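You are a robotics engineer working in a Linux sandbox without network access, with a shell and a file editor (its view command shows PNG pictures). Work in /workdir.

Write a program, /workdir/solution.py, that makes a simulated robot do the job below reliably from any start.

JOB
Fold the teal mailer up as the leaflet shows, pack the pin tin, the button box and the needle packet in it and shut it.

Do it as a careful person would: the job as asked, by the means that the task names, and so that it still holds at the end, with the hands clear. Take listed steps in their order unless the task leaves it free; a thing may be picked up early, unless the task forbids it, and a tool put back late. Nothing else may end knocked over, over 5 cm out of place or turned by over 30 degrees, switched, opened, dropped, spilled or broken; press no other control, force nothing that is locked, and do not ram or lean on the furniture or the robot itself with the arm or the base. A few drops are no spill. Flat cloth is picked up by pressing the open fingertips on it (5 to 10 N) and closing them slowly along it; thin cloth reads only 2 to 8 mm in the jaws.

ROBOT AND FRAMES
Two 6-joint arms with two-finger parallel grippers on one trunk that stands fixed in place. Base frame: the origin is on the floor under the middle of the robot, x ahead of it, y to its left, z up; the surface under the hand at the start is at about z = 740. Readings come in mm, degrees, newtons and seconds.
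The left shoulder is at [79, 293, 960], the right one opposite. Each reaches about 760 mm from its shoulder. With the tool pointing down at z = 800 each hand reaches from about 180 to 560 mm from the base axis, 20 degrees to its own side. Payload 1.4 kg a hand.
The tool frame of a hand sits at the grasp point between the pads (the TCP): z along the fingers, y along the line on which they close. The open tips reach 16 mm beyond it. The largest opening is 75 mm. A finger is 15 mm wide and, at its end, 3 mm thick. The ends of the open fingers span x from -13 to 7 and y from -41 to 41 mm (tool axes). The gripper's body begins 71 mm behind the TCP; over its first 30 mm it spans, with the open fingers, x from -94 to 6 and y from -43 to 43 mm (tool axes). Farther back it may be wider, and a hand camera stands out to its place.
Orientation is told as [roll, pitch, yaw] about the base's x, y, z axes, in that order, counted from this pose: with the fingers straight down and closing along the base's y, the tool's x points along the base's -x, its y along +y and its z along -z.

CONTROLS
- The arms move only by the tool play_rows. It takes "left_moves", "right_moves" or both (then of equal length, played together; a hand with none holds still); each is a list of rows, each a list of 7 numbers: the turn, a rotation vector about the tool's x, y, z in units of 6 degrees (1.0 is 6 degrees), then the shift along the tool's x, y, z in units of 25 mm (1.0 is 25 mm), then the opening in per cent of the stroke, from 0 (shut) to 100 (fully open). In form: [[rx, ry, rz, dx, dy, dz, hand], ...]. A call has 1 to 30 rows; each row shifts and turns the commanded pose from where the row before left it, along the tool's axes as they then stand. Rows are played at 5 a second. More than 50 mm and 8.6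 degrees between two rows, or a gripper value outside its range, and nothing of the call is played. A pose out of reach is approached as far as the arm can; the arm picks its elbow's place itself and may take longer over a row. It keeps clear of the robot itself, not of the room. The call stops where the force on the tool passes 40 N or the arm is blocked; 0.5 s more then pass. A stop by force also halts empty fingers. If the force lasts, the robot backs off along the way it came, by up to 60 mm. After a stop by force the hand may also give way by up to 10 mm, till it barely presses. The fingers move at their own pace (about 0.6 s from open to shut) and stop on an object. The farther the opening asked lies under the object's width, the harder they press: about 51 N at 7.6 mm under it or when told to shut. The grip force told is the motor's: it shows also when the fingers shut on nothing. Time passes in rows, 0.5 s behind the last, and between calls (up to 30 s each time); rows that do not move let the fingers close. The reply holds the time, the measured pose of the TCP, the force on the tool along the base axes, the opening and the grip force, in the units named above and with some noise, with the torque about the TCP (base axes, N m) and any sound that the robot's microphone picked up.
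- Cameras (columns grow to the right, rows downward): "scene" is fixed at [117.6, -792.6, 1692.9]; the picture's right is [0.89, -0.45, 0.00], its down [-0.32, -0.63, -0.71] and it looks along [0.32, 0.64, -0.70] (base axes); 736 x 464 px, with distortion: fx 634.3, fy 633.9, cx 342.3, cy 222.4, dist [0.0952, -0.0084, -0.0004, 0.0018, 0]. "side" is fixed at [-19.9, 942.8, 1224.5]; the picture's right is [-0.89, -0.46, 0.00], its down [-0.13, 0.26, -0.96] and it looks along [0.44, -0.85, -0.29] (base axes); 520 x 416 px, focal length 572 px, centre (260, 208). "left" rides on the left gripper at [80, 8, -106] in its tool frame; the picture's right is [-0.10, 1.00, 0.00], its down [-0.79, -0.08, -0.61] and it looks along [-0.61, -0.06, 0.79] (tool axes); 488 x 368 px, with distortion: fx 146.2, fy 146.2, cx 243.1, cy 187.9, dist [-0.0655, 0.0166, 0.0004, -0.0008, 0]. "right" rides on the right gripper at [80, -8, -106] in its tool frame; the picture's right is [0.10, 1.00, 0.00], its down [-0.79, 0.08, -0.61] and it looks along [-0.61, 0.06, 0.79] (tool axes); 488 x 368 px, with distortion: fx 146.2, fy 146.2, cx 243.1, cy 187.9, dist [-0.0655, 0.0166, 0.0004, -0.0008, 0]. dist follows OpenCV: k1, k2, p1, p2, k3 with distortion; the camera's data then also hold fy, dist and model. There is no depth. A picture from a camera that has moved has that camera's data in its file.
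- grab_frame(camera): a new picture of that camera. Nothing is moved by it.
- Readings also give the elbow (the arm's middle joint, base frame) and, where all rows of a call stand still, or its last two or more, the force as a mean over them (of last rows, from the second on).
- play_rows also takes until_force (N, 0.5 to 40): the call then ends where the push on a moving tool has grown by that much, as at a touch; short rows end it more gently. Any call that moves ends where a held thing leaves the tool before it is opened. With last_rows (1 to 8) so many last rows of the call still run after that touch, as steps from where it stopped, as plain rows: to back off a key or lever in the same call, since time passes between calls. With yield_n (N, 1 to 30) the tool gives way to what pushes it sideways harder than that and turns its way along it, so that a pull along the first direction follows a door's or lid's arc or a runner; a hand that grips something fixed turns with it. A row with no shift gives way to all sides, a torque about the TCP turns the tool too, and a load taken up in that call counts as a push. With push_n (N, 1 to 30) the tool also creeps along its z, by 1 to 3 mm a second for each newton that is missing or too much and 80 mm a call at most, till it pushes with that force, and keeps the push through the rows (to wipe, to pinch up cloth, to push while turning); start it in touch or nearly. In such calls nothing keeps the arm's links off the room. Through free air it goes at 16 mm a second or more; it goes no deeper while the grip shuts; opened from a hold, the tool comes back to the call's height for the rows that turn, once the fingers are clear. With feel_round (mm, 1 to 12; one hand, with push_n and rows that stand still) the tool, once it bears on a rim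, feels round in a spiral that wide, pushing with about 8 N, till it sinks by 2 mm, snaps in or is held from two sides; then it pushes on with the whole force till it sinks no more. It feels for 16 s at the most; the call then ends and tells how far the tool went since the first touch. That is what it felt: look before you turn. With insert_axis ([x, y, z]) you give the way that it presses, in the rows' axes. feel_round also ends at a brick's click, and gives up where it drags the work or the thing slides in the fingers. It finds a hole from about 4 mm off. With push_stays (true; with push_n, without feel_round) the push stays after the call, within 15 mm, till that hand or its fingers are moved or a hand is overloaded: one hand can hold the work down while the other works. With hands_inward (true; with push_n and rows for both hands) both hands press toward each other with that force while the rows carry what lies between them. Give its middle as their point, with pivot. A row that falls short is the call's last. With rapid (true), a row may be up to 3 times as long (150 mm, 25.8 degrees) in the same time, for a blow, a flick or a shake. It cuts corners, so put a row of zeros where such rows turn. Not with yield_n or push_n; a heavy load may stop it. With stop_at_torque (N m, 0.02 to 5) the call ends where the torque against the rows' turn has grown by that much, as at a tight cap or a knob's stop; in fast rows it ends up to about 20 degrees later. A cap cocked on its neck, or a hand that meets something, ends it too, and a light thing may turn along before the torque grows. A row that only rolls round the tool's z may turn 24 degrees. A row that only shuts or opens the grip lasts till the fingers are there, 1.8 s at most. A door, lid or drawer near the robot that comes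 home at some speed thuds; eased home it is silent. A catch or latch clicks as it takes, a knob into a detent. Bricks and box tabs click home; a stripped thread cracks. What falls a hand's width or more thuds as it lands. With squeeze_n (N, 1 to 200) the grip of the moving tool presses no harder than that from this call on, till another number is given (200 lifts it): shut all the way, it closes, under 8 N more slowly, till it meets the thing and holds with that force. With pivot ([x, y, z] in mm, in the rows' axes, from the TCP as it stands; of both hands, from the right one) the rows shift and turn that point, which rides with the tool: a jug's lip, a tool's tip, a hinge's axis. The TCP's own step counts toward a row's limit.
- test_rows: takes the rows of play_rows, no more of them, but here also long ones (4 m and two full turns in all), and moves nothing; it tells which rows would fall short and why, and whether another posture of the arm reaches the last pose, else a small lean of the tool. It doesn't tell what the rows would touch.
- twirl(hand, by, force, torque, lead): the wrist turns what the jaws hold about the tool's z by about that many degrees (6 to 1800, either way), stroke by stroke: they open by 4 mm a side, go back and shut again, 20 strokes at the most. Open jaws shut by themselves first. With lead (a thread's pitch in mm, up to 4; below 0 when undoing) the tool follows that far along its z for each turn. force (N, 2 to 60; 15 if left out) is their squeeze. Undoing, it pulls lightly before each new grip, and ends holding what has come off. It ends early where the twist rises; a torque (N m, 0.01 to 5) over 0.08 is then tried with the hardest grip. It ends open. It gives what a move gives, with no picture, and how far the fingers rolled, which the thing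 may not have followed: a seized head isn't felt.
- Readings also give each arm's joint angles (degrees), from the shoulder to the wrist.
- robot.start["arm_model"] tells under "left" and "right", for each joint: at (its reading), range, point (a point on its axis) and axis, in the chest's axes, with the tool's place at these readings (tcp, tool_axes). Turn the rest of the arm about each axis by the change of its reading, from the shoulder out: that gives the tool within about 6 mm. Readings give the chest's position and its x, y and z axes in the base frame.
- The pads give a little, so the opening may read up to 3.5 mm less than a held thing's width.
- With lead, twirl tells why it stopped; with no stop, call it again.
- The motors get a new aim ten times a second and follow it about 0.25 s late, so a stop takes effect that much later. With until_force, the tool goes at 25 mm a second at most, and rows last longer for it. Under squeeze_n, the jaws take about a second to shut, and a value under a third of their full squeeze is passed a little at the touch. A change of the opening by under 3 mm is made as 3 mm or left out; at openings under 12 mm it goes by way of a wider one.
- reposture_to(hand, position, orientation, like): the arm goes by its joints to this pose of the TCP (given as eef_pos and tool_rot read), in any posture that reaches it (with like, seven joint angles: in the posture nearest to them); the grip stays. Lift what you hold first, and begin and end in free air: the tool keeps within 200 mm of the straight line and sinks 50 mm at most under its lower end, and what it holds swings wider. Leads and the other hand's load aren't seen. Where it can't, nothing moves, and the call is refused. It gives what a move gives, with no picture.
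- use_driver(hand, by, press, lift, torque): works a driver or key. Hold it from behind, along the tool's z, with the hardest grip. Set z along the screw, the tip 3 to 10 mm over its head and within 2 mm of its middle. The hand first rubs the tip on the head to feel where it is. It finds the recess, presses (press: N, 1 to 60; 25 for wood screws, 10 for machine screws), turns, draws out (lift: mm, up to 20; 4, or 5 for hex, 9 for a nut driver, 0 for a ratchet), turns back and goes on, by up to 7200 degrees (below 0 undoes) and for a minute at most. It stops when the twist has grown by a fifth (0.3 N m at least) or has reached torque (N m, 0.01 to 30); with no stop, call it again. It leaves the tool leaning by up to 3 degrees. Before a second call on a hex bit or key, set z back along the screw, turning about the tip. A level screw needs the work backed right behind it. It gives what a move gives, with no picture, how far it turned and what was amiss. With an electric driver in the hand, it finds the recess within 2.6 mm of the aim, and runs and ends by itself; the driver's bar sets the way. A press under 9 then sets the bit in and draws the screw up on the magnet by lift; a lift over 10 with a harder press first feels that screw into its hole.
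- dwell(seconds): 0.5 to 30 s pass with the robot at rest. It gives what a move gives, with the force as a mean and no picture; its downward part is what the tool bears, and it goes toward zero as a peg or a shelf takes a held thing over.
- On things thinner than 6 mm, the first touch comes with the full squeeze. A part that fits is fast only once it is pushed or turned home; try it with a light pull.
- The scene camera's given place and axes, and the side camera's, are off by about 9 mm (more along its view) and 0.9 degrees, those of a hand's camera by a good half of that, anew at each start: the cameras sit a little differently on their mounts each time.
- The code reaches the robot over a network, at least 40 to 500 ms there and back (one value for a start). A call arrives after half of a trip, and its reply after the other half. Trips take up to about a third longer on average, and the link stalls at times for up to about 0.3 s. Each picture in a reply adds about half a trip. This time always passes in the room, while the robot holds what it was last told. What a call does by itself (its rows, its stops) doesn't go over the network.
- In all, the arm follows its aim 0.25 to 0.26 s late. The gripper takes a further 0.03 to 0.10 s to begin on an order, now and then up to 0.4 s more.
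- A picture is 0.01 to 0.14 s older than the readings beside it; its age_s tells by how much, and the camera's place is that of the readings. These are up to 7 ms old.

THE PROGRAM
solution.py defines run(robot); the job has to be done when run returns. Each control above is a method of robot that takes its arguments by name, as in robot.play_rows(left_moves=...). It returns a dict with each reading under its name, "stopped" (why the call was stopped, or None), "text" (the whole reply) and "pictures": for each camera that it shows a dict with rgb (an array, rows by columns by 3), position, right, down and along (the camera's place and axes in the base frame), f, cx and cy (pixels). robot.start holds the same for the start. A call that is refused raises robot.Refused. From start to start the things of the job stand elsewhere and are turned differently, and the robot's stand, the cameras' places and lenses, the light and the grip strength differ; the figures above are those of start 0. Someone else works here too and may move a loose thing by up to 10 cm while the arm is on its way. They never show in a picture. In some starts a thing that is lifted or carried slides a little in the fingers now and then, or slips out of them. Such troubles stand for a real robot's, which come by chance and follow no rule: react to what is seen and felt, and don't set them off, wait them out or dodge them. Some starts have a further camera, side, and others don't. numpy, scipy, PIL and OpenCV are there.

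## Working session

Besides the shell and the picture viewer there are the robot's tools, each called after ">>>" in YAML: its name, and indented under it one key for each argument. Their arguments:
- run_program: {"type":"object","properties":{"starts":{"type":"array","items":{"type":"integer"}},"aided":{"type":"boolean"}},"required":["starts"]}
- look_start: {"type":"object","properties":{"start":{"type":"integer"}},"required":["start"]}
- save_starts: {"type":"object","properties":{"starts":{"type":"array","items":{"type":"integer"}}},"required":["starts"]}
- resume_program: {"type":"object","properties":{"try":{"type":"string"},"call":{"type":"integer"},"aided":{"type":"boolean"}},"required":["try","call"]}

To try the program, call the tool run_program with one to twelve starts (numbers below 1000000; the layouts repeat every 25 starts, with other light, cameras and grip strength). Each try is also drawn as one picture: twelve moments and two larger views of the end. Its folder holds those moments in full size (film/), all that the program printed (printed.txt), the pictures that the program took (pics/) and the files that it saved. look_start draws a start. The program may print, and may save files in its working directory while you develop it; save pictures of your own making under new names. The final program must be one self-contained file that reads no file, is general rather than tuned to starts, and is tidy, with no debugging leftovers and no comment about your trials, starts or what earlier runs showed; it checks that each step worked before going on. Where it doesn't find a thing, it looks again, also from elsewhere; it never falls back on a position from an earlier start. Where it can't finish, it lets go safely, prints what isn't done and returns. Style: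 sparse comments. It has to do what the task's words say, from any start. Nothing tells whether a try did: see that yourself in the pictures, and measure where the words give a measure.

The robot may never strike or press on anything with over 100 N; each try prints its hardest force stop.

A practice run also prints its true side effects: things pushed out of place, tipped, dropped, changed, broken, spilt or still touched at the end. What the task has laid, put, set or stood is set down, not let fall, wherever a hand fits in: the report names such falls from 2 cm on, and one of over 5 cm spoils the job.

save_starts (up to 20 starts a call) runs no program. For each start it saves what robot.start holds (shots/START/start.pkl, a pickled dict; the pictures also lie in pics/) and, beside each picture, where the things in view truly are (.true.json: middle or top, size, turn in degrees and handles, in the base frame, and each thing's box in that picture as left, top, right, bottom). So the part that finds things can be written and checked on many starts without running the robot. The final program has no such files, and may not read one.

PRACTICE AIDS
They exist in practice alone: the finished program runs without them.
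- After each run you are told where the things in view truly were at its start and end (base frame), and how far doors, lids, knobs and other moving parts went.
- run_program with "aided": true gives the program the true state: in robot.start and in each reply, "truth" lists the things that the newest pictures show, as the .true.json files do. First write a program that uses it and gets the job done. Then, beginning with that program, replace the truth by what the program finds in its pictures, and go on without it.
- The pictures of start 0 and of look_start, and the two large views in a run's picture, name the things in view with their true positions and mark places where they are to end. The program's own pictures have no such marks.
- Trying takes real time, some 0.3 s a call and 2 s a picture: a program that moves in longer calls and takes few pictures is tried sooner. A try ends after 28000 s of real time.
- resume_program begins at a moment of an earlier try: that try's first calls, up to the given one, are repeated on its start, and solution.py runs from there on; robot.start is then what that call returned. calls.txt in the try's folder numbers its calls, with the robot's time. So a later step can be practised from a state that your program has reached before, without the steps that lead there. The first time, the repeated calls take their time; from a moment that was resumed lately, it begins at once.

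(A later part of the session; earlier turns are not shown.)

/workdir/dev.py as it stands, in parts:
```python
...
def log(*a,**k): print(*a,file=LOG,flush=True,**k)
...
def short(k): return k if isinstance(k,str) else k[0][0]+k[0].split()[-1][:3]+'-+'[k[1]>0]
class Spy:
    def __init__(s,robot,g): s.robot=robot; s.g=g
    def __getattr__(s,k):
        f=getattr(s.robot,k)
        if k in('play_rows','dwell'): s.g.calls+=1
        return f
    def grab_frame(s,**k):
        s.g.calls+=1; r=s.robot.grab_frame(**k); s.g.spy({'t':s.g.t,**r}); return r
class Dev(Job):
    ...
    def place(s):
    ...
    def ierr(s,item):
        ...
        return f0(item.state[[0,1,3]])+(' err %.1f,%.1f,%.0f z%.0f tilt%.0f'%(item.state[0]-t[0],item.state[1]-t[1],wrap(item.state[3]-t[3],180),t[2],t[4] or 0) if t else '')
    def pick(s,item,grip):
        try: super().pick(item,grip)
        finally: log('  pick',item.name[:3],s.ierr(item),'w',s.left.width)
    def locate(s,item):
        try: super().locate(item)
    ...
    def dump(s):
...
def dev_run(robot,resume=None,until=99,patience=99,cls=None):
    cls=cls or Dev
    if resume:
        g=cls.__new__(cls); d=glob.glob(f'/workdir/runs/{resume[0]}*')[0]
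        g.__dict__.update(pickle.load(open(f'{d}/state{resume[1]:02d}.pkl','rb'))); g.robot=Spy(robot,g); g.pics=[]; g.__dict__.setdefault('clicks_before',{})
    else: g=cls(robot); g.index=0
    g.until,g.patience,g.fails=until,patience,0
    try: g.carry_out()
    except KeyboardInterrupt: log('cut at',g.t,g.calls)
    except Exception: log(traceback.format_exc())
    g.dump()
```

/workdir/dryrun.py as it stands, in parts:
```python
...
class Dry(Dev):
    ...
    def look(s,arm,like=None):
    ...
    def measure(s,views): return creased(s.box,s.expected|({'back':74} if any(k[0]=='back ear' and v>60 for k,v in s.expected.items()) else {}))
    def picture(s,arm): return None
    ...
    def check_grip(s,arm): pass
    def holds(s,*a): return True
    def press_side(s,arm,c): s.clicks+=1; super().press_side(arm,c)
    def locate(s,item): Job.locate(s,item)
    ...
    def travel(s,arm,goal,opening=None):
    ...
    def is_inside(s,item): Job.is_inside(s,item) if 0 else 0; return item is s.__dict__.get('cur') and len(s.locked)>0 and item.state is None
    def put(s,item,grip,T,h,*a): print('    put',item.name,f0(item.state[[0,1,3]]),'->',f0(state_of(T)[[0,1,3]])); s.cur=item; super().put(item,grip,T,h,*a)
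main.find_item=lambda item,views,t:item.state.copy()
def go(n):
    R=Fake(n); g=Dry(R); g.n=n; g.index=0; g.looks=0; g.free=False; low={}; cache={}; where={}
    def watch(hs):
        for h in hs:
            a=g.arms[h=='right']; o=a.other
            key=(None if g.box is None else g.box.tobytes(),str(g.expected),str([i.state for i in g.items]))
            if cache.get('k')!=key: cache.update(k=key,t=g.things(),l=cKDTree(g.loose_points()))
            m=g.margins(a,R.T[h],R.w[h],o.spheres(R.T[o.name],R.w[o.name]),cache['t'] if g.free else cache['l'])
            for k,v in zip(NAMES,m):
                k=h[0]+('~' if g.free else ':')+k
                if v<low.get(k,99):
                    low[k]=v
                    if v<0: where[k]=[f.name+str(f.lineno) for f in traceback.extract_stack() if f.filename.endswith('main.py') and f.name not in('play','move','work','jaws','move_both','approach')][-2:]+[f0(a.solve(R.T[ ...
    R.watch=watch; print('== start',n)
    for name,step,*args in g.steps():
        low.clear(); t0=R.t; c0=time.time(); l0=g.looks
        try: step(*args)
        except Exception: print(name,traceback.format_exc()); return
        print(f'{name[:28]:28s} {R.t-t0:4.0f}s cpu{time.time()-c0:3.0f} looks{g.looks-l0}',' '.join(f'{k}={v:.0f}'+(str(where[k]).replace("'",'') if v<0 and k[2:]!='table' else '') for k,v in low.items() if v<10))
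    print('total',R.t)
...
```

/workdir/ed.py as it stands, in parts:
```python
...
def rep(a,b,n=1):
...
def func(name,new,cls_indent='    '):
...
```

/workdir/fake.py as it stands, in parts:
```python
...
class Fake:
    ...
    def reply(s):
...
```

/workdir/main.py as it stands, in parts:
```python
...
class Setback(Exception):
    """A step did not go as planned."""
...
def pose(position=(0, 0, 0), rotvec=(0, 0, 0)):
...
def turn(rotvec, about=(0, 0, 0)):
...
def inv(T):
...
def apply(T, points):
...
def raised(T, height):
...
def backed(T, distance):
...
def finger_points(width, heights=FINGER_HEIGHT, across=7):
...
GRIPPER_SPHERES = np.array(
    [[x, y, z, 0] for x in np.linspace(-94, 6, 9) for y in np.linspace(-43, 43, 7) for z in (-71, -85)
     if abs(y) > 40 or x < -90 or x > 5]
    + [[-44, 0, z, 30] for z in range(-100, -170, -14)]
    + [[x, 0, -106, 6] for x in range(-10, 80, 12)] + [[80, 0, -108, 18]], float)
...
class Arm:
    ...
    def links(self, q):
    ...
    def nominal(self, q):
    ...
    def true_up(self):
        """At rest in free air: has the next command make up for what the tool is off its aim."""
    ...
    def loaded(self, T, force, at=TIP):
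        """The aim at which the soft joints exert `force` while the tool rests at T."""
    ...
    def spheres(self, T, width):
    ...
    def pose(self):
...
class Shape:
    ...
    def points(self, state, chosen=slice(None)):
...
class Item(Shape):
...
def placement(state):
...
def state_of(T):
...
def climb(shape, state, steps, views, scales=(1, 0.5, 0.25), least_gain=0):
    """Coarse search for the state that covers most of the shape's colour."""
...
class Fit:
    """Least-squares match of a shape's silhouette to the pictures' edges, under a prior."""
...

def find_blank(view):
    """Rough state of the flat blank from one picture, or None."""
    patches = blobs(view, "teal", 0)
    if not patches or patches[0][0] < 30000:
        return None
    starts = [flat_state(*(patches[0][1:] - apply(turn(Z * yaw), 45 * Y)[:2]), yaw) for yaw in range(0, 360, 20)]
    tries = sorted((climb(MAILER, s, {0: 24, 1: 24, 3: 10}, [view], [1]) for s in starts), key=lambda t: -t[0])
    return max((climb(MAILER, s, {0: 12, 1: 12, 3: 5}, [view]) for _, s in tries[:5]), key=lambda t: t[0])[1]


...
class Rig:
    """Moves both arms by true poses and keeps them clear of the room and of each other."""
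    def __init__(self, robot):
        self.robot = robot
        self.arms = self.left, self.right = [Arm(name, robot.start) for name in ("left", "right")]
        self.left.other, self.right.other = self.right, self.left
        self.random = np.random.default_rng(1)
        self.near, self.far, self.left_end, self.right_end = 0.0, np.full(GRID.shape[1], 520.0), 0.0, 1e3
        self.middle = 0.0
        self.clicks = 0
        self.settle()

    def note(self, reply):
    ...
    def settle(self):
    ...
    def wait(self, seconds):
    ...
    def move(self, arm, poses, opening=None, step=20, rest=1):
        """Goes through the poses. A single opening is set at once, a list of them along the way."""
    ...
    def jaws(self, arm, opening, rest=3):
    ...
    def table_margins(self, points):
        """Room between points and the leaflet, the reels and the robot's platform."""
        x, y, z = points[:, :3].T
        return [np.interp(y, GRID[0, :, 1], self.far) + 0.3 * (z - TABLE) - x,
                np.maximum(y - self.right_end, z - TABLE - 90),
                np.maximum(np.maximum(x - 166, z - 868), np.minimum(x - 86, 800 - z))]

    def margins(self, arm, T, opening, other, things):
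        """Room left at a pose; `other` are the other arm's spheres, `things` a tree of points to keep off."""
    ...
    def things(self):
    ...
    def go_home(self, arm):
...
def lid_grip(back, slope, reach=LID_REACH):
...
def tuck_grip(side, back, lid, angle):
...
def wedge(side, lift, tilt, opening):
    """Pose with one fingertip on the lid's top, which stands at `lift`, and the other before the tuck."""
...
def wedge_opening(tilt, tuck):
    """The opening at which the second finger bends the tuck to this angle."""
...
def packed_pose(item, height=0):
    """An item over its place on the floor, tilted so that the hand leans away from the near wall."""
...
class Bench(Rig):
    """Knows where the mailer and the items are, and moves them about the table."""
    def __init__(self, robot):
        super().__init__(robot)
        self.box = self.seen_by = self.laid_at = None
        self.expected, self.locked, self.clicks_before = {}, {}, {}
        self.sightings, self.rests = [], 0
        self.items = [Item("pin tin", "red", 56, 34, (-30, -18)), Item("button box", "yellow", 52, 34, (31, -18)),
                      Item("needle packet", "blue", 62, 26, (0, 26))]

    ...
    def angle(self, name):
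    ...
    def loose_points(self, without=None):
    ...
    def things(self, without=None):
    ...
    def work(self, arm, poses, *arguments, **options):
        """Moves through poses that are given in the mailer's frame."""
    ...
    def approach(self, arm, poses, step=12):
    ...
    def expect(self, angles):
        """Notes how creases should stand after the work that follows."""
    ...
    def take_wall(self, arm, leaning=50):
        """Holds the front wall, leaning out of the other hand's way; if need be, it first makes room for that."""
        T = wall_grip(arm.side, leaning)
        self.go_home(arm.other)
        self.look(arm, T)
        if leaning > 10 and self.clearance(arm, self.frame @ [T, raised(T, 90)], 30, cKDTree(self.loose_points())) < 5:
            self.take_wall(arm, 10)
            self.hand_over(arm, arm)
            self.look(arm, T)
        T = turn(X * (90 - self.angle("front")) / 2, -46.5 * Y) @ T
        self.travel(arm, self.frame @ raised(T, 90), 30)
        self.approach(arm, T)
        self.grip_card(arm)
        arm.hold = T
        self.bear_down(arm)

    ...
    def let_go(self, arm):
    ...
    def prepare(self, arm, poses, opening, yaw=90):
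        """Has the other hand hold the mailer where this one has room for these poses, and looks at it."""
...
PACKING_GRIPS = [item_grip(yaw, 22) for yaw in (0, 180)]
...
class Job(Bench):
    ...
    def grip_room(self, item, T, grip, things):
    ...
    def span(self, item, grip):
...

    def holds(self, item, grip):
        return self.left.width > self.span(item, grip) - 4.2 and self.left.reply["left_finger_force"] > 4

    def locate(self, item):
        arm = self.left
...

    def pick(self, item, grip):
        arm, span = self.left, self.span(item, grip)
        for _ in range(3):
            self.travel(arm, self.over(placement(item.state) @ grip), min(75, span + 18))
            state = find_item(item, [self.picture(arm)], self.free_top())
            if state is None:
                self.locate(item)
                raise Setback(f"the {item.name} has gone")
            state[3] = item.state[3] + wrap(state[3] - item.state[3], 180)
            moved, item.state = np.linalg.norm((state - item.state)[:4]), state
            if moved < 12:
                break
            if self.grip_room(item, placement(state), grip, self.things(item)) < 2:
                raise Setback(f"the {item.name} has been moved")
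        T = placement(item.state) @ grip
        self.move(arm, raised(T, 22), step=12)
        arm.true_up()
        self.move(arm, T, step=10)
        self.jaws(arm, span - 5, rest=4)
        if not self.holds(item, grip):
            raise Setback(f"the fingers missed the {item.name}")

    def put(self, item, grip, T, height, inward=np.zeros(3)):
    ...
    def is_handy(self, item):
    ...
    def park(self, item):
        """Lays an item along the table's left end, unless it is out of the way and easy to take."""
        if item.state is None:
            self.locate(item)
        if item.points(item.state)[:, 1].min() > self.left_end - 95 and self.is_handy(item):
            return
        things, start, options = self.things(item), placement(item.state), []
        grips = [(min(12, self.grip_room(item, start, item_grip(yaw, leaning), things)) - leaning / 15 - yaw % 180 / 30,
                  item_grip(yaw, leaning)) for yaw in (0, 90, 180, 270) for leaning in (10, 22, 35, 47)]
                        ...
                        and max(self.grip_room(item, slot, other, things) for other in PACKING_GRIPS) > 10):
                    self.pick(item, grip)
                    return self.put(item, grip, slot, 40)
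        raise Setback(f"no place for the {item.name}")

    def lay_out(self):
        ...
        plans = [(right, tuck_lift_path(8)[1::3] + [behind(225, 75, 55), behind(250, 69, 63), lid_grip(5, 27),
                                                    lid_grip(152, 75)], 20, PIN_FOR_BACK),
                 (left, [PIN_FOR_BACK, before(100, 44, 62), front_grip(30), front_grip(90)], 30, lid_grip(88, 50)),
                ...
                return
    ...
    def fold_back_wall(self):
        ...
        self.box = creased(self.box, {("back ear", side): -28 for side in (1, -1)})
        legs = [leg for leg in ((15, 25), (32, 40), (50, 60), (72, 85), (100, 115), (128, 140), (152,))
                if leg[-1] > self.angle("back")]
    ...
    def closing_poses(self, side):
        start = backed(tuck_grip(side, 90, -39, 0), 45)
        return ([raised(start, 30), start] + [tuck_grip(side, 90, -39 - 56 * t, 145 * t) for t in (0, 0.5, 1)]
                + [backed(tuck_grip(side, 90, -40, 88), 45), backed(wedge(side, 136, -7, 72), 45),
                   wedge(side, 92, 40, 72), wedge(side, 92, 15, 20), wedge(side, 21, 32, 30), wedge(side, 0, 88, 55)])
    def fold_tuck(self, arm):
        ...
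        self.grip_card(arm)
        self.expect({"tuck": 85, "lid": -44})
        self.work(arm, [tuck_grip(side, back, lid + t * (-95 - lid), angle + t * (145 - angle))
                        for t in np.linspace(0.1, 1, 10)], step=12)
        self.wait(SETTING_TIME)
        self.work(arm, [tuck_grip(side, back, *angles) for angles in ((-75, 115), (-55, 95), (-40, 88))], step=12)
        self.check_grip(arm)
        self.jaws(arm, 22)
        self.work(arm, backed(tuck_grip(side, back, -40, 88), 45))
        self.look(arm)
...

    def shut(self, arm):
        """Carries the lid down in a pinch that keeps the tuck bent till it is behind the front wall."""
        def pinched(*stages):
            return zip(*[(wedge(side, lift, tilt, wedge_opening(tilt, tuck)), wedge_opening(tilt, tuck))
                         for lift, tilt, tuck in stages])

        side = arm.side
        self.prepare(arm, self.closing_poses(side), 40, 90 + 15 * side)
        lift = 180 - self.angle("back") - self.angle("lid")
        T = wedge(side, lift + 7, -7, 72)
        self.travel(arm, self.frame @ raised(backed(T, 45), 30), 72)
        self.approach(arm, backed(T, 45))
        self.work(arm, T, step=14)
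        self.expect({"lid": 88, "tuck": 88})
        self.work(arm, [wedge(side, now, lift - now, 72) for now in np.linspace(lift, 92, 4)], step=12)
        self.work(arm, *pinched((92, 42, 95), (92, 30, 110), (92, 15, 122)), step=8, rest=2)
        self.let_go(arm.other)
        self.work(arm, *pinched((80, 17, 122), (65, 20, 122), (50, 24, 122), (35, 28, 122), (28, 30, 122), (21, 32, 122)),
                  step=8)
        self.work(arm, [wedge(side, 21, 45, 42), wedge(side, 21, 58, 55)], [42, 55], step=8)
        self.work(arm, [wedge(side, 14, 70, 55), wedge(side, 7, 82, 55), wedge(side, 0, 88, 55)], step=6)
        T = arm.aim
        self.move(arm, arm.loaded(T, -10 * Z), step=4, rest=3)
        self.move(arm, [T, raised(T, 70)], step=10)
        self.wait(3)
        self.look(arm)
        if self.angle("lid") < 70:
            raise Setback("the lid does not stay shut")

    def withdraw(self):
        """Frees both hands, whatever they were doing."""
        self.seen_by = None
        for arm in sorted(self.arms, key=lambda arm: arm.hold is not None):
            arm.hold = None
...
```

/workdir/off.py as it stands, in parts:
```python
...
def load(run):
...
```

```bash
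cd /workdir; cat > tmp/p2.py <<'E'
import pickle,re,sys; sys.path.insert(0,'/workdir')
from fake import *
np.set_printoptions(precision=0,suppress=True,linewidth=200)
o=pickle.load(open('/workdir/runs/073_start0/probe.pkl','rb'))
g=Rig(Fake(0)); a=g.left; g.far[:]=2000; g.right_end=-2000
other=g.right.spheres(g.right.pose,75)
rows=[];free=[]
for q0,q,t in o:
    Q=np.linspace(q0,q,25)
    if 'body' in t:
        n=int(re.search(r'row (\d+)',t)[1]); m=g.margins(a,a.nominal(Q[n]),37,other,g.things()); m0=g.margins(a,a.nominal(Q[n-1]),37,other,g.things())
        rows.append((Q[n-1],Q[n],m0,m))
    elif 'every' in t: free.append((q,g.margins(a,a.nominal(q),37,other,g.things())))
pickle.dump((rows,free),open('/workdir/tmp/pr.pkl','wb'))
bad=[r for r in rows if r[3][[2,3,5]].min()>0]
print(len(rows),len(bad))
for q0,q,m0,m in bad[:40]:
    T,J=a.links(q); print(q,m[[2,3,5]],'hand',J[4],'motor',J[5],'tcp',T[:3,3],'bulk',apply(T,[-94,0,-75]),'cam',apply(T,[80,0,-106]))
print('free but neg', np.sort([m[[2,3]].min() for q,m in free])[:60])
E
python3 tmp/p2.py
```

```text
169 65
[ 54.  12. 134.  54. 119. -43.] [  5.  65. 178.] hand [200. 110. 980.] motor [227.  72. 963.] tcp [241. 233. 867.] bulk [212. 116. 877.] cam [230. 243. 999.]
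[ 50.  23. 124.  69. 111. -32.] [ 12.  58. 160.] hand [230. 100. 969.] motor [256.  70. 939.] tcp [216. 242. 873.] bulk [221. 122. 868.] cam [ 226.  233. 1005.]
[ 42.   1. 147.  17.  73. -41.] [ 14.  71. 199.] hand [228. 148. 978.] motor [264. 116. 991.] tcp [223. 125. 808.] bulk [232.  67. 913.] cam [217. 239. 875.]
[ 55.   9. 143.  31. 114. -46.] [  2.  69. 184.] hand [190. 112. 961.] motor [218.  71. 960.] tcp [249. 196. 823.] bulk [211.  89. 862.] cam [228. 244. 945.]
[ 39.   7. 130.  52.  83.  76.] [  0. 100. 187.] hand [ 256.  144. 1009.] motor [ 295.  113. 1000.] tcp [188. 117. 853.] bulk [276. 175. 911.] cam [148.  67. 970.]
[ -8.   9. 134.  62.  73.  35.] [  4.  32. 359.] hand [281. 332. 992.] motor [326. 339. 971.] tcp [196. 245. 871.] bulk [277. 332. 888.] cam [ 188.  232. 1003.]
[ 61.  24. 124.  70. 121. -15.] [  1.  61. 158.] hand [186.  70. 967.] motor [205.  36. 936.] tcp [214. 219. 886.] bulk [211. 100. 870.] cam [ 182.  200. 1014.]
[ -9.  28. 149.  17. 127. -64.] [  1.  76. 411.] hand [257. 330. 880.] motor [305. 337. 867.] tcp [192. 453. 778.] bulk [251. 348. 777.] cam [190. 446. 911.]
[  32.    6.  145.   30.   78. -102.] [  0.  85. 238.] hand [244. 186. 961.] motor [286. 160. 960.] tcp [252. 190. 789.] bulk [198. 136. 882.] cam [321. 263. 876.]
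[ 53.  19. 143. -29. 106.  39.] [  1. 117. 118.] hand [237.  67. 945.] motor [258.  40. 982.] tcp [313.  -1. 807.] bulk [333.  34. 920.] cam [187.  38. 821.]
[  6.  30. 135.  49. 102. -62.] [  8.  68. 344.] hand [292. 275. 905.] motor [333. 270. 877.] tcp [197. 358. 788.] bulk [254. 254. 810.] cam [237. 401. 907.]
[ 64.  -4. 143.  46. 117. -18.] [  1.   2. 212.] hand [ 147.  118. 1005.] motor [ 168.   73. 1001.] tcp [203. 203. 866.] bulk [188.  93. 913.] cam [151. 253. 978.]
[ 53.  26. 123.  57. 107. -39.] [ 11.  95. 146.] hand [227.  74. 951.] motor [254.  38. 929.] tcp [229. 197. 830.] bulk [220.  78. 847.] cam [240. 211. 962.]
[ 24.  38. 125.  57.  96.   8.] [  2.  26. 250.] hand [302. 192. 894.] motor [337. 176. 862.] tcp [179. 259. 795.] bulk [291. 215. 794.] cam [176. 236. 926.]
[ 35.  25. 149.  25. 121. -60.] [  9.  65. 269.] hand [219. 188. 892.] motor [258. 161. 876.] tcp [238. 321. 783.] bulk [218. 202. 789.] cam [243. 322. 916.]
[  6.   1. 149.  40.  49. -80.] [  3.  41. 308.] hand [244. 280. 967.] motor [293. 274. 958.] tcp [200. 208. 817.] bulk [235. 183. 929.] cam [206. 337. 848.]
[ 52.  14. 133.  54. 116.  -7.] [  6.  12. 178.] hand [206. 111. 974.] motor [235.  74. 956.] tcp [210. 232. 852.] bulk [243. 119. 877.] cam [157. 240. 974.]
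[ 75.  15. 136.  -4. 131. -52.] [  4. 143. 123.] hand [139.  10. 969.] motor [150. -30. 997.] tcp [279.  13. 869.] bulk [189. -57. 908.] cam [228. 111. 942.]
[ -8. -18. 156.  39.  65.  46.] [  4.   7. 357.] hand [208. 320. 995.] motor [257. 327. 998.] tcp [197. 220. 856.] bulk [247. 321. 899.] cam [138. 203. 974.]
[ 32.  36. 125.  58. 101. -26.] [ 10.  55. 213.] hand [288. 160. 907.] motor [321. 140. 876.] tcp [204. 272. 806.] bulk [267. 169. 805.] cam [221. 277. 938.]
[ 67. -10. 148.  20. 110. -21.] [  3.  25. 202.] hand [ 143.  107. 1008.] motor [ 162.   65. 1026.] tcp [215. 119. 852.] bulk [186.  42. 939.] cam [164. 217. 927.]
[ 35.  -8. 154.  36. 106. -59.] [  2.  28. 263.] hand [198. 203. 979.] motor [239. 174. 978.] tcp [225. 285. 831.] bulk [209. 176. 879.] cam [213. 337. 952.]
[ -3.  16. 149.  32.  52.  47.] [  5.  49. 334.] hand [254. 309. 923.] motor [302. 311. 909.] tcp [200. 178. 825.] bulk [261. 281. 823.] cam [180. 197. 955.]
[  29.  -18.  158.   24.   58. -101.] [  0.  38. 271.] hand [201. 220. 990.] motor [ 243.  197. 1004.] tcp [222. 148. 835.] bulk [161. 140. 938.] cam [284. 254. 885.]
[ 62.  20. 131.  36. 116. -20.] [  5.  56. 150.] hand [189.  62. 950.] motor [213.  18. 944.] tcp [238. 154. 814.] bulk [229.  42. 856.] cam [189. 198. 929.]
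[ 54.  34. 120.  56. 114.   3.] [  8.  51. 133.] hand [232.  63. 924.] motor [258.  28. 899.] tcp [218. 194. 812.] bulk [266.  84. 827.] cam [168. 185. 935.]
[ -9.   3. 163. -13.  90.  32.] [  4.  37. 408.] hand [244. 328. 936.] motor [288. 335. 959.] tcp [291. 311. 771.] bulk [320. 366. 874.] cam [189. 253. 835.]
[ 58.  18. 134.  17. 101. -62.] [  6. 150. 133.] hand [210.  62. 950.] motor [237.  21. 959.] tcp [274.  92. 793.] bulk [211.  13. 858.] cam [284. 168. 901.]
[ 48.  13. 136.  19.  60. -56.] [  5. 141. 147.] hand [242.  99. 964.] motor [275.  63. 975.] tcp [211.  58. 800.] bulk [209.  15. 913.] cam [255. 173. 849.]
[   1.   18.  134.   63.   49. -100.] [  8.  54. 315.] hand [285. 297. 962.] motor [326. 297. 933.] tcp [201. 222. 832.] bulk [256. 201. 937.] cam [230. 351. 848.]
[ 53.  16. 147. -27. 118.  56.] [  0. 100. 152.] hand [224.  83. 944.] motor [246.  54. 978.] tcp [318.  34. 808.] bulk [325.  81. 919.] cam [186.  30. 823.]
[ 48. -15. 160.  27. 128. -51.] [  3.  23. 260.] hand [161. 187. 975.] motor [194. 150. 982.] tcp [249. 282. 862.] bulk [209. 171. 884.] cam [193. 321. 976.]
[ 54.  30. 122.  55. 112.   4.] [  4.  45. 140.] hand [228.  65. 935.] motor [254.  29. 913.] tcp [213. 188. 815.] bulk [263.  81. 839.] cam [160. 185. 937.]
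[ 39.  22. 132.  53. 106. -10.] [  5.  14. 206.] hand [253. 145. 943.] motor [288. 118. 920.] tcp [200. 255. 822.] bulk [266. 156. 840.] cam [173. 257. 952.]
[ 17. -16. 159.  32. 117. -44.] [  4.  13. 324.] hand [204. 257. 981.] motor [251. 243. 987.] tcp [215. 359. 844.] bulk [250. 253. 889.] cam [149. 381. 957.]
[  8.  17. 145.  38. 111. -43.] [  5.  40. 345.] hand [261. 271. 929.] motor [308. 265. 912.] tcp [195. 369. 803.] bulk [263. 272. 824.] cam [182. 384. 935.]
[ 61.  12. 131.  46. 120.  25.] [  3.  33. 152.] hand [188.  73. 988.] motor [212.  30. 981.] tcp [215. 158. 841.] bulk [261.  74. 913.] cam [114. 171. 926.]
[ 58.  16. 141. -14. 130.  66.] [  5. 128. 129.] hand [214.  53. 955.] motor [235.  20. 986.] tcp [320.  25. 823.] bulk [315.  68. 935.] cam [190.  -0. 830.]
[ 19.  37. 120.  76. 111. -18.] [  7.  49. 270.] hand [315. 214. 921.] motor [343. 204. 881.] tcp [200. 329. 865.] bulk [279. 246. 829.] cam [234. 302. 991.]
[ 14.  35. 156.   7. 137. -89.] [  2.  49. 334.] hand [215. 261. 854.] motor [261. 250. 838.] tcp [226. 415. 777.] bulk [193. 300. 760.] cam [260. 382. 901.]
free but neg [-26. -25. -24. -23. -22. -20. -20. -19. -17. -15. -15. -14. -14. -13. -12. -10. -10.  -9.  -9.  -9.  -8.  -8.  -8.  -7.  -7.  -7.  -7.  -6.  -6.  -6.  -5.  -4.  -4.  -4.  -3.  -3.  -3.  -3.  -2.
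  -2.  -2.  -2.  -1.  -1.  -0.   0.   0.   1.   1.   1.   1.   1.   2.   2.   2.   2.   3.   4.   4.   4.]
```

```bash
cd /workdir; cat > tmp/p3.py <<'E'
import pickle,re,sys; sys.path.insert(0,'/workdir')
from fake import *
np.set_printoptions(precision=0,suppress=True,linewidth=200)
o=pickle.load(open('/workdir/runs/073_start0/probe.pkl','rb'))
g=Rig(Fake(0)); a=g.left
nf=len(finger_points(37)); nb=len(GRIPPER_SPHERES)
grp=np.array(['finger']*nf+['body']*(nb-14)+['tube']*5+['stalk']*8+['cam']+['motor']*4+['link']*4+['arm']*20)
def parts(q):
    S=a.spheres(a.nominal(q),37); assert len(S)==len(grp),(len(S),len(grp))
    m=g.table_margins(S[:,:3])[2]-S[:,3]; i=m.argmin(); return m[i],grp[i],S[i],i
res={}
for q0,q,t in o:
    Q=np.linspace(q0,q,25)
    if 'body' in t:
        n=int(re.search(r'row (\d+)',t)[1]); sh=float(re.search(r'short by ([\d.]+)',t)[1])
        m,k,S,i=parts(Q[n]); m0=parts(Q[n-1])[0]
        res.setdefault(k,[]).append((m,m0,sh,*S[:3],i))
    elif 'every' in t:
        m,k,S,i=parts(q)
        if m<8: res.setdefault('ok '+k,[]).append((m,0,0,*S[:3],i))
for k,v in res.items():
    v=np.array(sorted(v)); print(k,len(v)); print(v[-7:] if k[:2]!='ok' else v[:5])
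E
python3 tmp/p3.py
```

```text
finger 74
[[ 10.  20.   9. 176. 183. 836. 173.]
 [ 10.  18.   9. 176. 402. 819. 140.]
 [ 10.  19.   4. 176. 273. 801.   6.]
 [ 11.  17.   9. 177. 271. 856. 113.]
 [ 11.  19.   3. 177. 180. 879. 204.]
 [ 12.  24.   3. 178. 138. 853. 142.]
 [ 12.  18.   6. 178. 161. 793.  37.]]
cam 40
[[ -0.   6.   5. 184. 173. 846. 275.]
 [ -0.  11.  12. 184. -73. 847. 275.]
 [  0.   8.   5. 184.  30. 824. 275.]
 [  1.  11.   5. 185.  38. 822. 275.]
 [  3.  11.   4. 187.  66. 811. 275.]
 [  4.  13.   9. 188. 253. 836. 275.]
 [  5.  11.   3. 189.  -0. 832. 275.]]
ok cam 35
[[-25.   0.   0. 137. 138. 861. 275.]
 [-22.   0.   0. 129. 129. 864. 275.]
 [-20.   0.   0. 129. 282. 866. 275.]
 [-20.   0.   0. 135. 250. 866. 275.]
 [-17.   0.   0. 128. 356. 869. 275.]]
body 41
[[  7.  19.   5. 173. 129. 822. 207.]
 [  8.  19.   5. 174. 129. 867. 249.]
 [  9.  22.   5. 175. 204. 798. 207.]
 [ 11.  18.   4. 177. 222. 871. 248.]
 [ 11.  30.   4. 177.  84. 847. 206.]
 [ 14.  21.   5. 180. 154. 873. 248.]
 [ 42.  50.   9. 208. 282. 903. 248.]]
motor 5
[[-31. -26.   7. 166.  36. 879. 276.]
 [-30. -24.   5. 173. 124. 880. 276.]
 [-30. -18.   8. 178. 150. 870. 276.]
 [ -4.   1.   2. 197. 117. 906. 277.]
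 [ -4.   2.   5. 199. 142. 906. 276.]]
tube 7
[[-21. -17.   8. 167.  82. 877. 264.]
 [-17. -15.   9. 170. 175. 881. 264.]
 [-17.  -7.   4. 178.  71. 881. 265.]
 [-16.  -4.   6. 180.  17. 881. 264.]
 [ -8.  -1.   7. 185. 152. 890. 264.]
 [ -6.   5.   3. 189.  75. 892. 265.]
 [ -3.   7.   4. 193. 127. 893. 262.]]
ok finger 18
[[ -8.   0.   0. 141. 143. 860. 112.]
 [ -7.   0.   0. 151. 206. 861.   0.]
 [ -4.   0.   0. 156.  85. 864.   6.]
 [ -3.   0.   0. 163. 305. 865. 112.]
 [ -2.   0.   0. 155. 357. 866. 112.]]
ok link 3
[[ -6.   0.   0. 198. 135. 894. 282.]
 [ -3.   0.   0. 201. 136. 897. 282.]
 [ -2.   0.   0. 202.   4. 904. 282.]]
arm 1
[[ 54.  54.   3.  80. 297. 960. 296.]]
ok motor 5
[[-26.   0.   0. 175. 166. 884. 276.]
 [-14.   0.   0. 192.  23. 896. 276.]
 [ -8.   0.   0. 199.  99. 902. 276.]
 [ -0.   0.   0. 208. 107. 899. 276.]
 [  2.   0.   0. 184. 188. 912. 276.]]
stalk 1
[[  2.   4.   7. 172. 254. 876. 269.]]
ok body 1
[[  7.   0.   0. 170. 277. 875. 248.]]
```

```bash
cd /workdir; grep -h -E "inside|pick" runs/06[5678]*/log.txt | cut -c1-90 | tail -50; ./lg 068_start29 19 20 | cut -c1-900; ./lg 068_start32 7 10 | cut -c1-700
```

```text
  pick pin 492,139,1 err 2.0,-1.2,-0 z748 tilt0 w 33.2
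  inside pin True -28,-22,10 yaw1 tilt0
  pick but 406,139,180 err 1.8,-0.7,0 z748 tilt0 w 32.8
  inside but True 32,-21,10 yaw0 tilt0
  pick nee 315,141,-0 err 0.6,-0.4,-0 z748 tilt0 w 24.9
  inside nee True -1,25,10 yaw0 tilt0
  pick pin 680,245,-5 err 6.9,-3.8,-1 z748 tilt0 w 33.3
  pick but 470,155,-4 err 3.1,1.4,-0 z748 tilt0 w 32.8
  pick nee 610,156,80 err 4.0,-0.4,-1 z748 tilt0 w 60.6
  pick pin 503,120,51 err 0.1,-1.8,-0 z748 tilt0 w 33.2
  pick but 626,125,-84 err 9.9,-7.2,-1 z748 tilt0 w 52.1
  pick but 620,130,-83 err 3.6,-2.0,-0 z748 tilt0 w 52.1
  pick but 621,128,-84 err 4.3,-6.1,-1 z748 tilt0 w 33.0
  pick nee 582,-15,-1 err 3.3,-1.9,-0 z749 tilt0 w 25.1
  pick pin 500,145,180 err 3.9,-1.0,-0 z748 tilt0 w 33.2
  inside pin True -27,-18,10 yaw1 tilt0
  pick but 589,143,0 err 2.7,-2.8,-1 z748 tilt0 w 33.0
  inside but True 32,-18,10 yaw0 tilt0
  pick nee 425,146,0 err 3.7,-1.4,0 z748 tilt0 w 24.9
  inside nee True 2,24,10 yaw-3 tilt0
  pick pin 340,127,3 err 1.5,0.5,-0 z748 tilt0 w 33.1
  pick but 434,53,7 err 0.4,-0.5,-0 z748 tilt0 w 32.6
  pick nee 439,131,68 err 1.2,-3.1,-0 z748 tilt0 w 25.0
  pick pin 295,59,-51 err -0.9,-0.6,0 z748 tilt0 w 32.9
  pick but 281,-37,45 err -2.9,-2.4,-0 z748 tilt0 w 32.6
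  pick pin 466,140,-2 err 3.0,-0.8,-1 z748 tilt0 w 33.3
  inside pin True -27,-20,10 yaw1 tilt0
  pick but 284,142,89 err -0.3,-0.5,0 z748 tilt0 w 32.6
  inside but True 33,-20,10 yaw-1 tilt0
  pick nee 384,127,-1 err 1.8,1.3,0 z748 tilt0 w 24.8
  inside nee True 2,25,10 yaw0 tilt0
  pick pin 454,18,76 err -0.0,-3.5,-0 z748 tilt0 w 33.2
  pick but 529,98,-63 err 1.0,-2.7,1 z748 tilt0 w 33.0
  pick nee 677,78,-4 err 4.1,0.5,1 z748 tilt0 w 25.1
  pick pin 654,134,-26 err 68.0,10.3,2 z748 tilt0 w 29.1
  pick pin 593,120,-29 err 6.8,-3.2,0 z748 tilt0 w 33.2
  pick but 701,218,62 err 5.6,-4.1,-0 z748 tilt0 w 50.5
  pick pin 593,239,-0 err 4.7,-0.0,-0 z748 tilt0 w 33.2
  inside pin True -22,-18,10 yaw1 tilt0
  pick but 437,244,-1 err 4.2,0.1,0 z748 tilt0 w 32.9
  inside but True 36,-18,10 yaw1 tilt0
  pick nee 522,222,-57 err 3.7,-2.3,0 z748 tilt0 w 25.1
  inside nee True 2,26,10 yaw1 tilt0
  pick pin 262,146,45 err -3.3,-1.3,-1 z748 tilt0 w 33.1
  pick pin 311,191,2 err 1.0,-1.1,-0 z748 tilt0 w 33.1
  pick but 560,125,-73 err 1.6,-6.0,-0 z749 tilt0 w 32.8
  pick nee 476,109,42 err -3.4,-3.8,-0 z748 tilt0 w 24.8
  pick pin 560,164,75 err 0.8,0.5,-1 z748 tilt0 w 33.1
  pick but 558,65,-19 err 3.4,-1.0,0 z748 tilt0 w 32.7
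  pick nee 639,151,-76 err 4.0,-1.4,0 z748 tilt0 w 24.8
== 068_start29
[19] fold the tuck t=1034 call=423 F12| carry r 398,10,105| look l #57 396,-4,105 err 0.5,-2.1,0.2 mv 14 wtop+ 87/80 iwal+ 92/99 wtop- 87/95 iwal- 92/85| look l #58 395,-5,105 err 0.1,-2.6,-0.2 mv 1 lid -43 tuck 85 wtop+ 87/80 iwal+ 92/99 wtop- 87/95 iwal- 92/85
[20] shut the lid t=1082 call=440 F10| look l #59 407,0,102 err 0.9,0.1,0.6 mv 13 lid 42/41 tuck 85/86 wtop+ 87/80 iwal+ 92/99
!! Could not shut the lid: the lid does not stay shut.| look r #60 408,0,102 err 2.4,0.3,0.7 mv 2 wtop- 87/94 iwal- 92/85| width 0.0
!! Could not shut the lid: the fingers do not hold the card.| look r #61 388,1,92 err 3.7,-0.8,-0.4 mv 21 wtop+ 87/80 wtop- 87/94 iwal- 92/85| width 0.0
!! Could not shut the lid: the fingers do not hold the card.|cut at 1178.5 480|
== 068_start32
[7] fold the right front ear t=470 call=176 F28| carry l 428,-59,89| look r #27 425,-59,89 err 1.2,1.2,-0.7 mv 3 front 92/95| push lag -7.5| look r #28 419,-54,88 err 1.0,1.7,0.2 mv 8 front 91/93 fear- 48/45
!! Could not fold the right front ear: the front ear does not stay in.| look l #29 418,-55,89 err 1.0,-0.2,0.4 mv 1 front 83/86| look r #30 418,-53,90 err 0.3,1.6,-0.4 mv 2| push lag -0.5| look r #31 419,-55,89 err 0.8,-0.5,-0.7 mv 2 front 84/86 fear- 91/90
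[8] fold the right back ear t=602 call=222 F22| push lag 0.5| look r #32 417,-53,90 err -0.9,2.2,-0.2 mv 3 back 74/74 bear- 90/89
[9] fold the left back ear t=640 call=233 F12| look r #33 419,-54,90 err 1.6,0.6,-0.4 mv 2| carry r 452,-127,81| look l #34 451,-126,82 err 1.3,-0.2,-0.1 mv 1| push lag -0.3| look l #35 451,-127,82 err 0.8,0.1,-0.2 mv 1 back 74/76 bear+ 93/89
[10] fold the left front ear t=712 call=259 F12| push lag -1.4| look l #36 450,-128,82 err 1.1,-1.1,0.0 mv 1 front 82/86 fear+ 95/92
```

```bash
cd /workdir; cat > tmp/e1.py <<'E'
import sys; sys.path.insert(0,'/workdir')
from ed import *
rep('''        self.middle = 0.0
        self.clicks = 0''','''        self.middle, self.platform = 0.0, np.array([186.0, 872.0])
        self.clicks = 0''')
rep('''                np.maximum(np.maximum(x - 166, z - 868), np.minimum(x - 86, 800 - z))]''',
'''                np.maximum((points[:, [0, 2]] - self.platform).max(1), np.minimum(x - 86, 785 - z))]''')
rep('''                self.settle()
                raise Setback(reason)''','''                self.platform += 8 * ("robot's body" in reply["text"])
                self.settle()
                raise Setback(reason)''')
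rep('''        T = turn(X * (90 - self.angle("front")) / 2, -46.5 * Y) @ T
''','''        T = turn(X * np.clip(90 - self.angle("front"), 1, 8) / 2, -46.5 * Y) @ T
''')
rep('''Item("pin tin", "red", 56, 34, (-30, -18)), Item("button box", "yellow", 52, 34, (31, -18)),
                      Item("needle packet", "blue", 62, 26, (0, 26))]''','''Item("pin tin", "red", 56, 34, (-27.5, -18)), Item("button box", "yellow", 52, 34, (28.5, -18)),
                      Item("needle packet", "blue", 62, 26, (0, 26))]''')
rep('''def find_blank(view):''','''def find_slip(item, view, grip):
    """How far the middle of a held item lies off its place between the fingers, in the tool's axes."""
    view = copy.copy(view)
    view.camera = grip @ inv(view.arm.pose) @ view.camera
    rough = climb(item, np.zeros(6), {0: 5}, [view])[1]
    fit = Fit(item, rough, np.array([8, 1, 2, 1, 1, 4]), [view], np.zeros(6), reaches=(6, 4, 3, 2, 2))
    return fit.state[:3] @ grip[:3, :3] * (fit.matched > 10)


def find_blank(view):''')
func('put','''    def check_hold(self, item, grip):
        if self.left.width < self.span(item, grip) - 4.2 or self.left.reply["left_finger_force"] < 4:
            raise Setback(f"the fingers do not hold the {item.name}")

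    def bring(self, item, grip, T):
        self.travel(self.left, T)
        self.check_hold(item, grip)

    def set_down(self, item, grip, path):
        self.move(self.left, path[0], step=12)
        self.left.true_up()
        self.check_hold(item, grip)
        self.move(self.left, path[1:], step=7)
        self.jaws(self.left, self.span(item, grip) + 5)''')
rep('''    def holds(self, item, grip):
        return self.left.width > self.span(item, grip) - 4.2 and self.left.reply["left_finger_force"] > 4

''','')
rep('''    def pick(self, item, grip):''','''    def pick(self, item, grip, height):''')
rep('''        if not self.holds(item, grip):
            raise Setback(f"the fingers missed the {item.name}")
''','''        self.check_hold(item, grip)
        item.state = None
        self.move(arm, raised(T, height), step=15, rest=0)
        self.check_hold(item, grip)
''')
rep('''                    self.pick(item, grip)
                    return self.put(item, grip, slot, 40)
''','''                    self.pick(item, grip, 40)
                    self.bring(item, grip, raised(slot @ grip, 40))
                    self.set_down(item, grip, [raised(slot @ grip, height) for height in (22, 0.5)])
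                    item.state = state_of(slot)
                    return self.move(self.left, raised(slot @ grip, 45), step=15)
''')
func('pack','''    def lay_in(self, item, grip):
        """Lowers the held item clear of the walls and of its neighbour, and slides it into its place."""
        arm, T = self.left, packed_pose(item) @ PACKING_GRIPS[0]
        aside, inward = pose(5 * (item.place[0] > 0) * X), pose(-8 * np.sign(item.place[1]) * Y)
        self.bring(item, grip, self.frame @ raised(inward @ T, 80))
        view, self.seen_by = self.picture(arm), None
        state = self.measure([view])
        if state is None or np.linalg.norm((state - self.box)[:4]) > 8:
            self.look(arm)
            self.bring(item, grip, self.frame @ raised(inward @ T, 80))
            view, self.seen_by = self.picture(arm), None
        T = T @ pose(-find_slip(item, view, grip))
        self.set_down(item, grip, self.frame @ [raised(inward @ aside @ T, 26), raised(aside @ T, 20),
                                                raised(aside @ T, 2), raised(T, 0.5)])
        self.work(arm, [raised(T, 18), raised(inward @ T, 80)], step=15)

    def pack(self, item):
        self.go_home(self.right)
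        self.look(self.left)
        if item.state is not None or not self.is_inside(item):
            if item.state is None or not self.is_handy(item):
                self.park(item)
            things = self.things(item)
            grip = max(PACKING_GRIPS, key=lambda grip: self.grip_room(item, placement(item.state), grip, things))
            self.pick(item, grip, 80)
            self.lay_in(item, grip)
            if not self.is_inside(item):
                raise Setback(f"the {item.name} is not in the mailer")''')
rep("(128, 140), (152,))","(128, 141), (154,))")
rep("lid_grip(152, 75)","lid_grip(154, 75)")
E
python3 tmp/e1.py; python3 - <<'E'
import re
s=open('/workdir/dev.py').read()
s=s.replace("""    def pick(s,item,grip):
        try: super().pick(item,grip)
        finally: log('  pick',item.name[:3],s.ierr(item),'w',s.left.width)
""","""    def check_hold(s,item,grip):
        if item.state is not None: log('  pick',item.name[:3],s.ierr(item),'w',s.left.width)
        super().check_hold(item,grip)
    def lay_in(s,item,grip):
        m=s.measure
        def spy(views):
            st=m(views)
            if len(views)==1: log('   hover','none' if st is None else np.round((st-s.box)[[0,1,3]],1),end='')
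            return st
        s.measure=spy
        try: super().lay_in(item,grip)
        finally: del s.measure
""")
s=s.replace("class Spy:","""_slip=main.find_slip
def slip(item,view,grip):
    r=_slip(item,view,grip); log(' slip',np.round(PACKING_GRIPS[0][:3,:3]@r,1)); return r
main.find_slip=slip
class Spy:""")
s=s.replace("g.__dict__.setdefault('clicks_before',{})","g.__dict__.setdefault('clicks_before',{}); g.__dict__.setdefault('platform',np.array([186.,872])); [setattr(a,'place',b.place) for a,b in zip(g.items,Bench.fresh_items())] if hasattr(Bench,'fresh_items') else 0")
open('/workdir/dev.py','w').write(s)
s=open('/workdir/dryrun.py').read()
s=s.replace("    def holds(s,*a): return True\n","    def check_hold(s,*a): pass\n")
s=re.sub(r"    def put\(s,item.*\n","    def lay_in(s,item,grip): s.cur=item; Job.lay_in(s,item,grip)\n",s)
s=s.replace("def go(n):","main.find_slip=lambda *a:np.zeros(3)\ndef go(n):")
open('/workdir/dryrun.py','w').write(s)
E
(./dr 0 1 3 5 > tmp/d1.txt &) ; ./dr 8 14 19 21 > tmp/d2.txt; sleep 15; cat tmp/d1.txt tmp/d2.txt
```

```text
== start 0
total 982.20000000005
== start 1
fold the right front ear 55s cpu 3 looks2 l:plat=-5[take_wall1289, bear_down1297, 50,24,142,-22,119,32]
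total 945.2000000000463
== start 3
total 994.6000000000521
== start 5
fold the back wall 93s cpu 6 looks4 r~reel=3 l:table=-13 r~things=3 r:reel=-2[fold_back_wall1497, take_lid1467, -24,41,117,36,27,-20]
total 991.4000000000499
== start 8
fold the back wall 86s cpu 5 looks4 l:table=-9 r:reel=-1[fold_back_wall1497, take_lid1467, 1,53,94,26,27,2]
total 932.4000000000432
== start 14
total 986.2000000000497
== start 19
total 954.4000000000457
== start 21
total 1013.4000000000535
```

```bash
cd /workdir; cat > tmp/e2.py <<'E'
import sys; sys.path.insert(0,'/workdir')
from ed import *
rep("cKDTree(self.loose_points())) < 5:","cKDTree(self.loose_points())) < 14:")
func('shut','''    def shut(self, arm):
        """Carries the lid down in a pinch that keeps the tuck bent till it is behind the front wall."""
        def pinched(*stages):
            return zip(*[(wedge(side, lift, tilt, wedge_opening(tilt, tuck)), wedge_opening(tilt, tuck))
                         for lift, tilt, tuck in stages])

        side = arm.side
        self.look(arm)
        if self.angle("lid") < -10:
            self.prepare(arm, self.closing_poses(side), 40, 90 + 15 * side)
        lift = 180 - self.angle("back") - self.angle("lid")
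        start = np.clip(lift, 21, 92)
        heading = max(lift, start + 42)
        T = wedge(side, lift + 7, heading - lift - 7, 72)
        self.travel(arm, self.frame @ raised(backed(T, 45), 30), 72)
        self.approach(arm, backed(T, 45))
        self.work(arm, T, step=14)
        self.expect({"lid": 88, "tuck": 88})
        self.work(arm, [wedge(side, now, heading - now, 72) for now in np.linspace(lift, start, 4)], step=12)
        way_down = [(now, 37 - 0.24 * now, 122) for now in (start, 80, 65, 50, 35, 28, 21) if now <= start]
        self.work(arm, *pinched((start, 42, 95), (start, 32, 110), way_down[0]), step=8, rest=2)
        if arm.other.hold is not None:
            self.let_go(arm.other)
        self.work(arm, *pinched(*way_down), step=8)
        self.work(arm, [wedge(side, 21, 45, 42), wedge(side, 21, 58, 55)], [42, 55], step=8)
        self.work(arm, [wedge(side, 14, 70, 55), wedge(side, 7, 82, 55), wedge(side, 0, 88, 55)], step=6)
        T = arm.aim
        self.move(arm, arm.loaded(T, -10 * Z), step=4, rest=3)
        self.move(arm, [T, raised(T, 70)], step=10)
        self.wait(3)
        self.look(arm)
        if self.angle("lid") < 70:
            raise Setback("the lid does not stay shut")''')
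rep("angle + t * (145 - angle)","angle + t * (141 - angle)")
rep("-39 - 56 * t, 145 * t)","-39 - 56 * t, 141 * t)")
rep('self.expect({"tuck": 85, "lid": -44})','self.expect({"tuck": 83, "lid": -44})')
rep("((-75, 115), (-55, 95), (-40, 88))","((-75, 113), (-55, 93), (-40, 85))")
rep("tuck_grip(side, back, -40, 88)","tuck_grip(side, back, -40, 85)")
rep("tuck_grip(side, 90, -40, 88)","tuck_grip(side, 90, -40, 85)")
E
python3 tmp/e2.py; ./dr 1; ./sol "patience=3"
```

```text
== start 1
total 978.2000000000496
```

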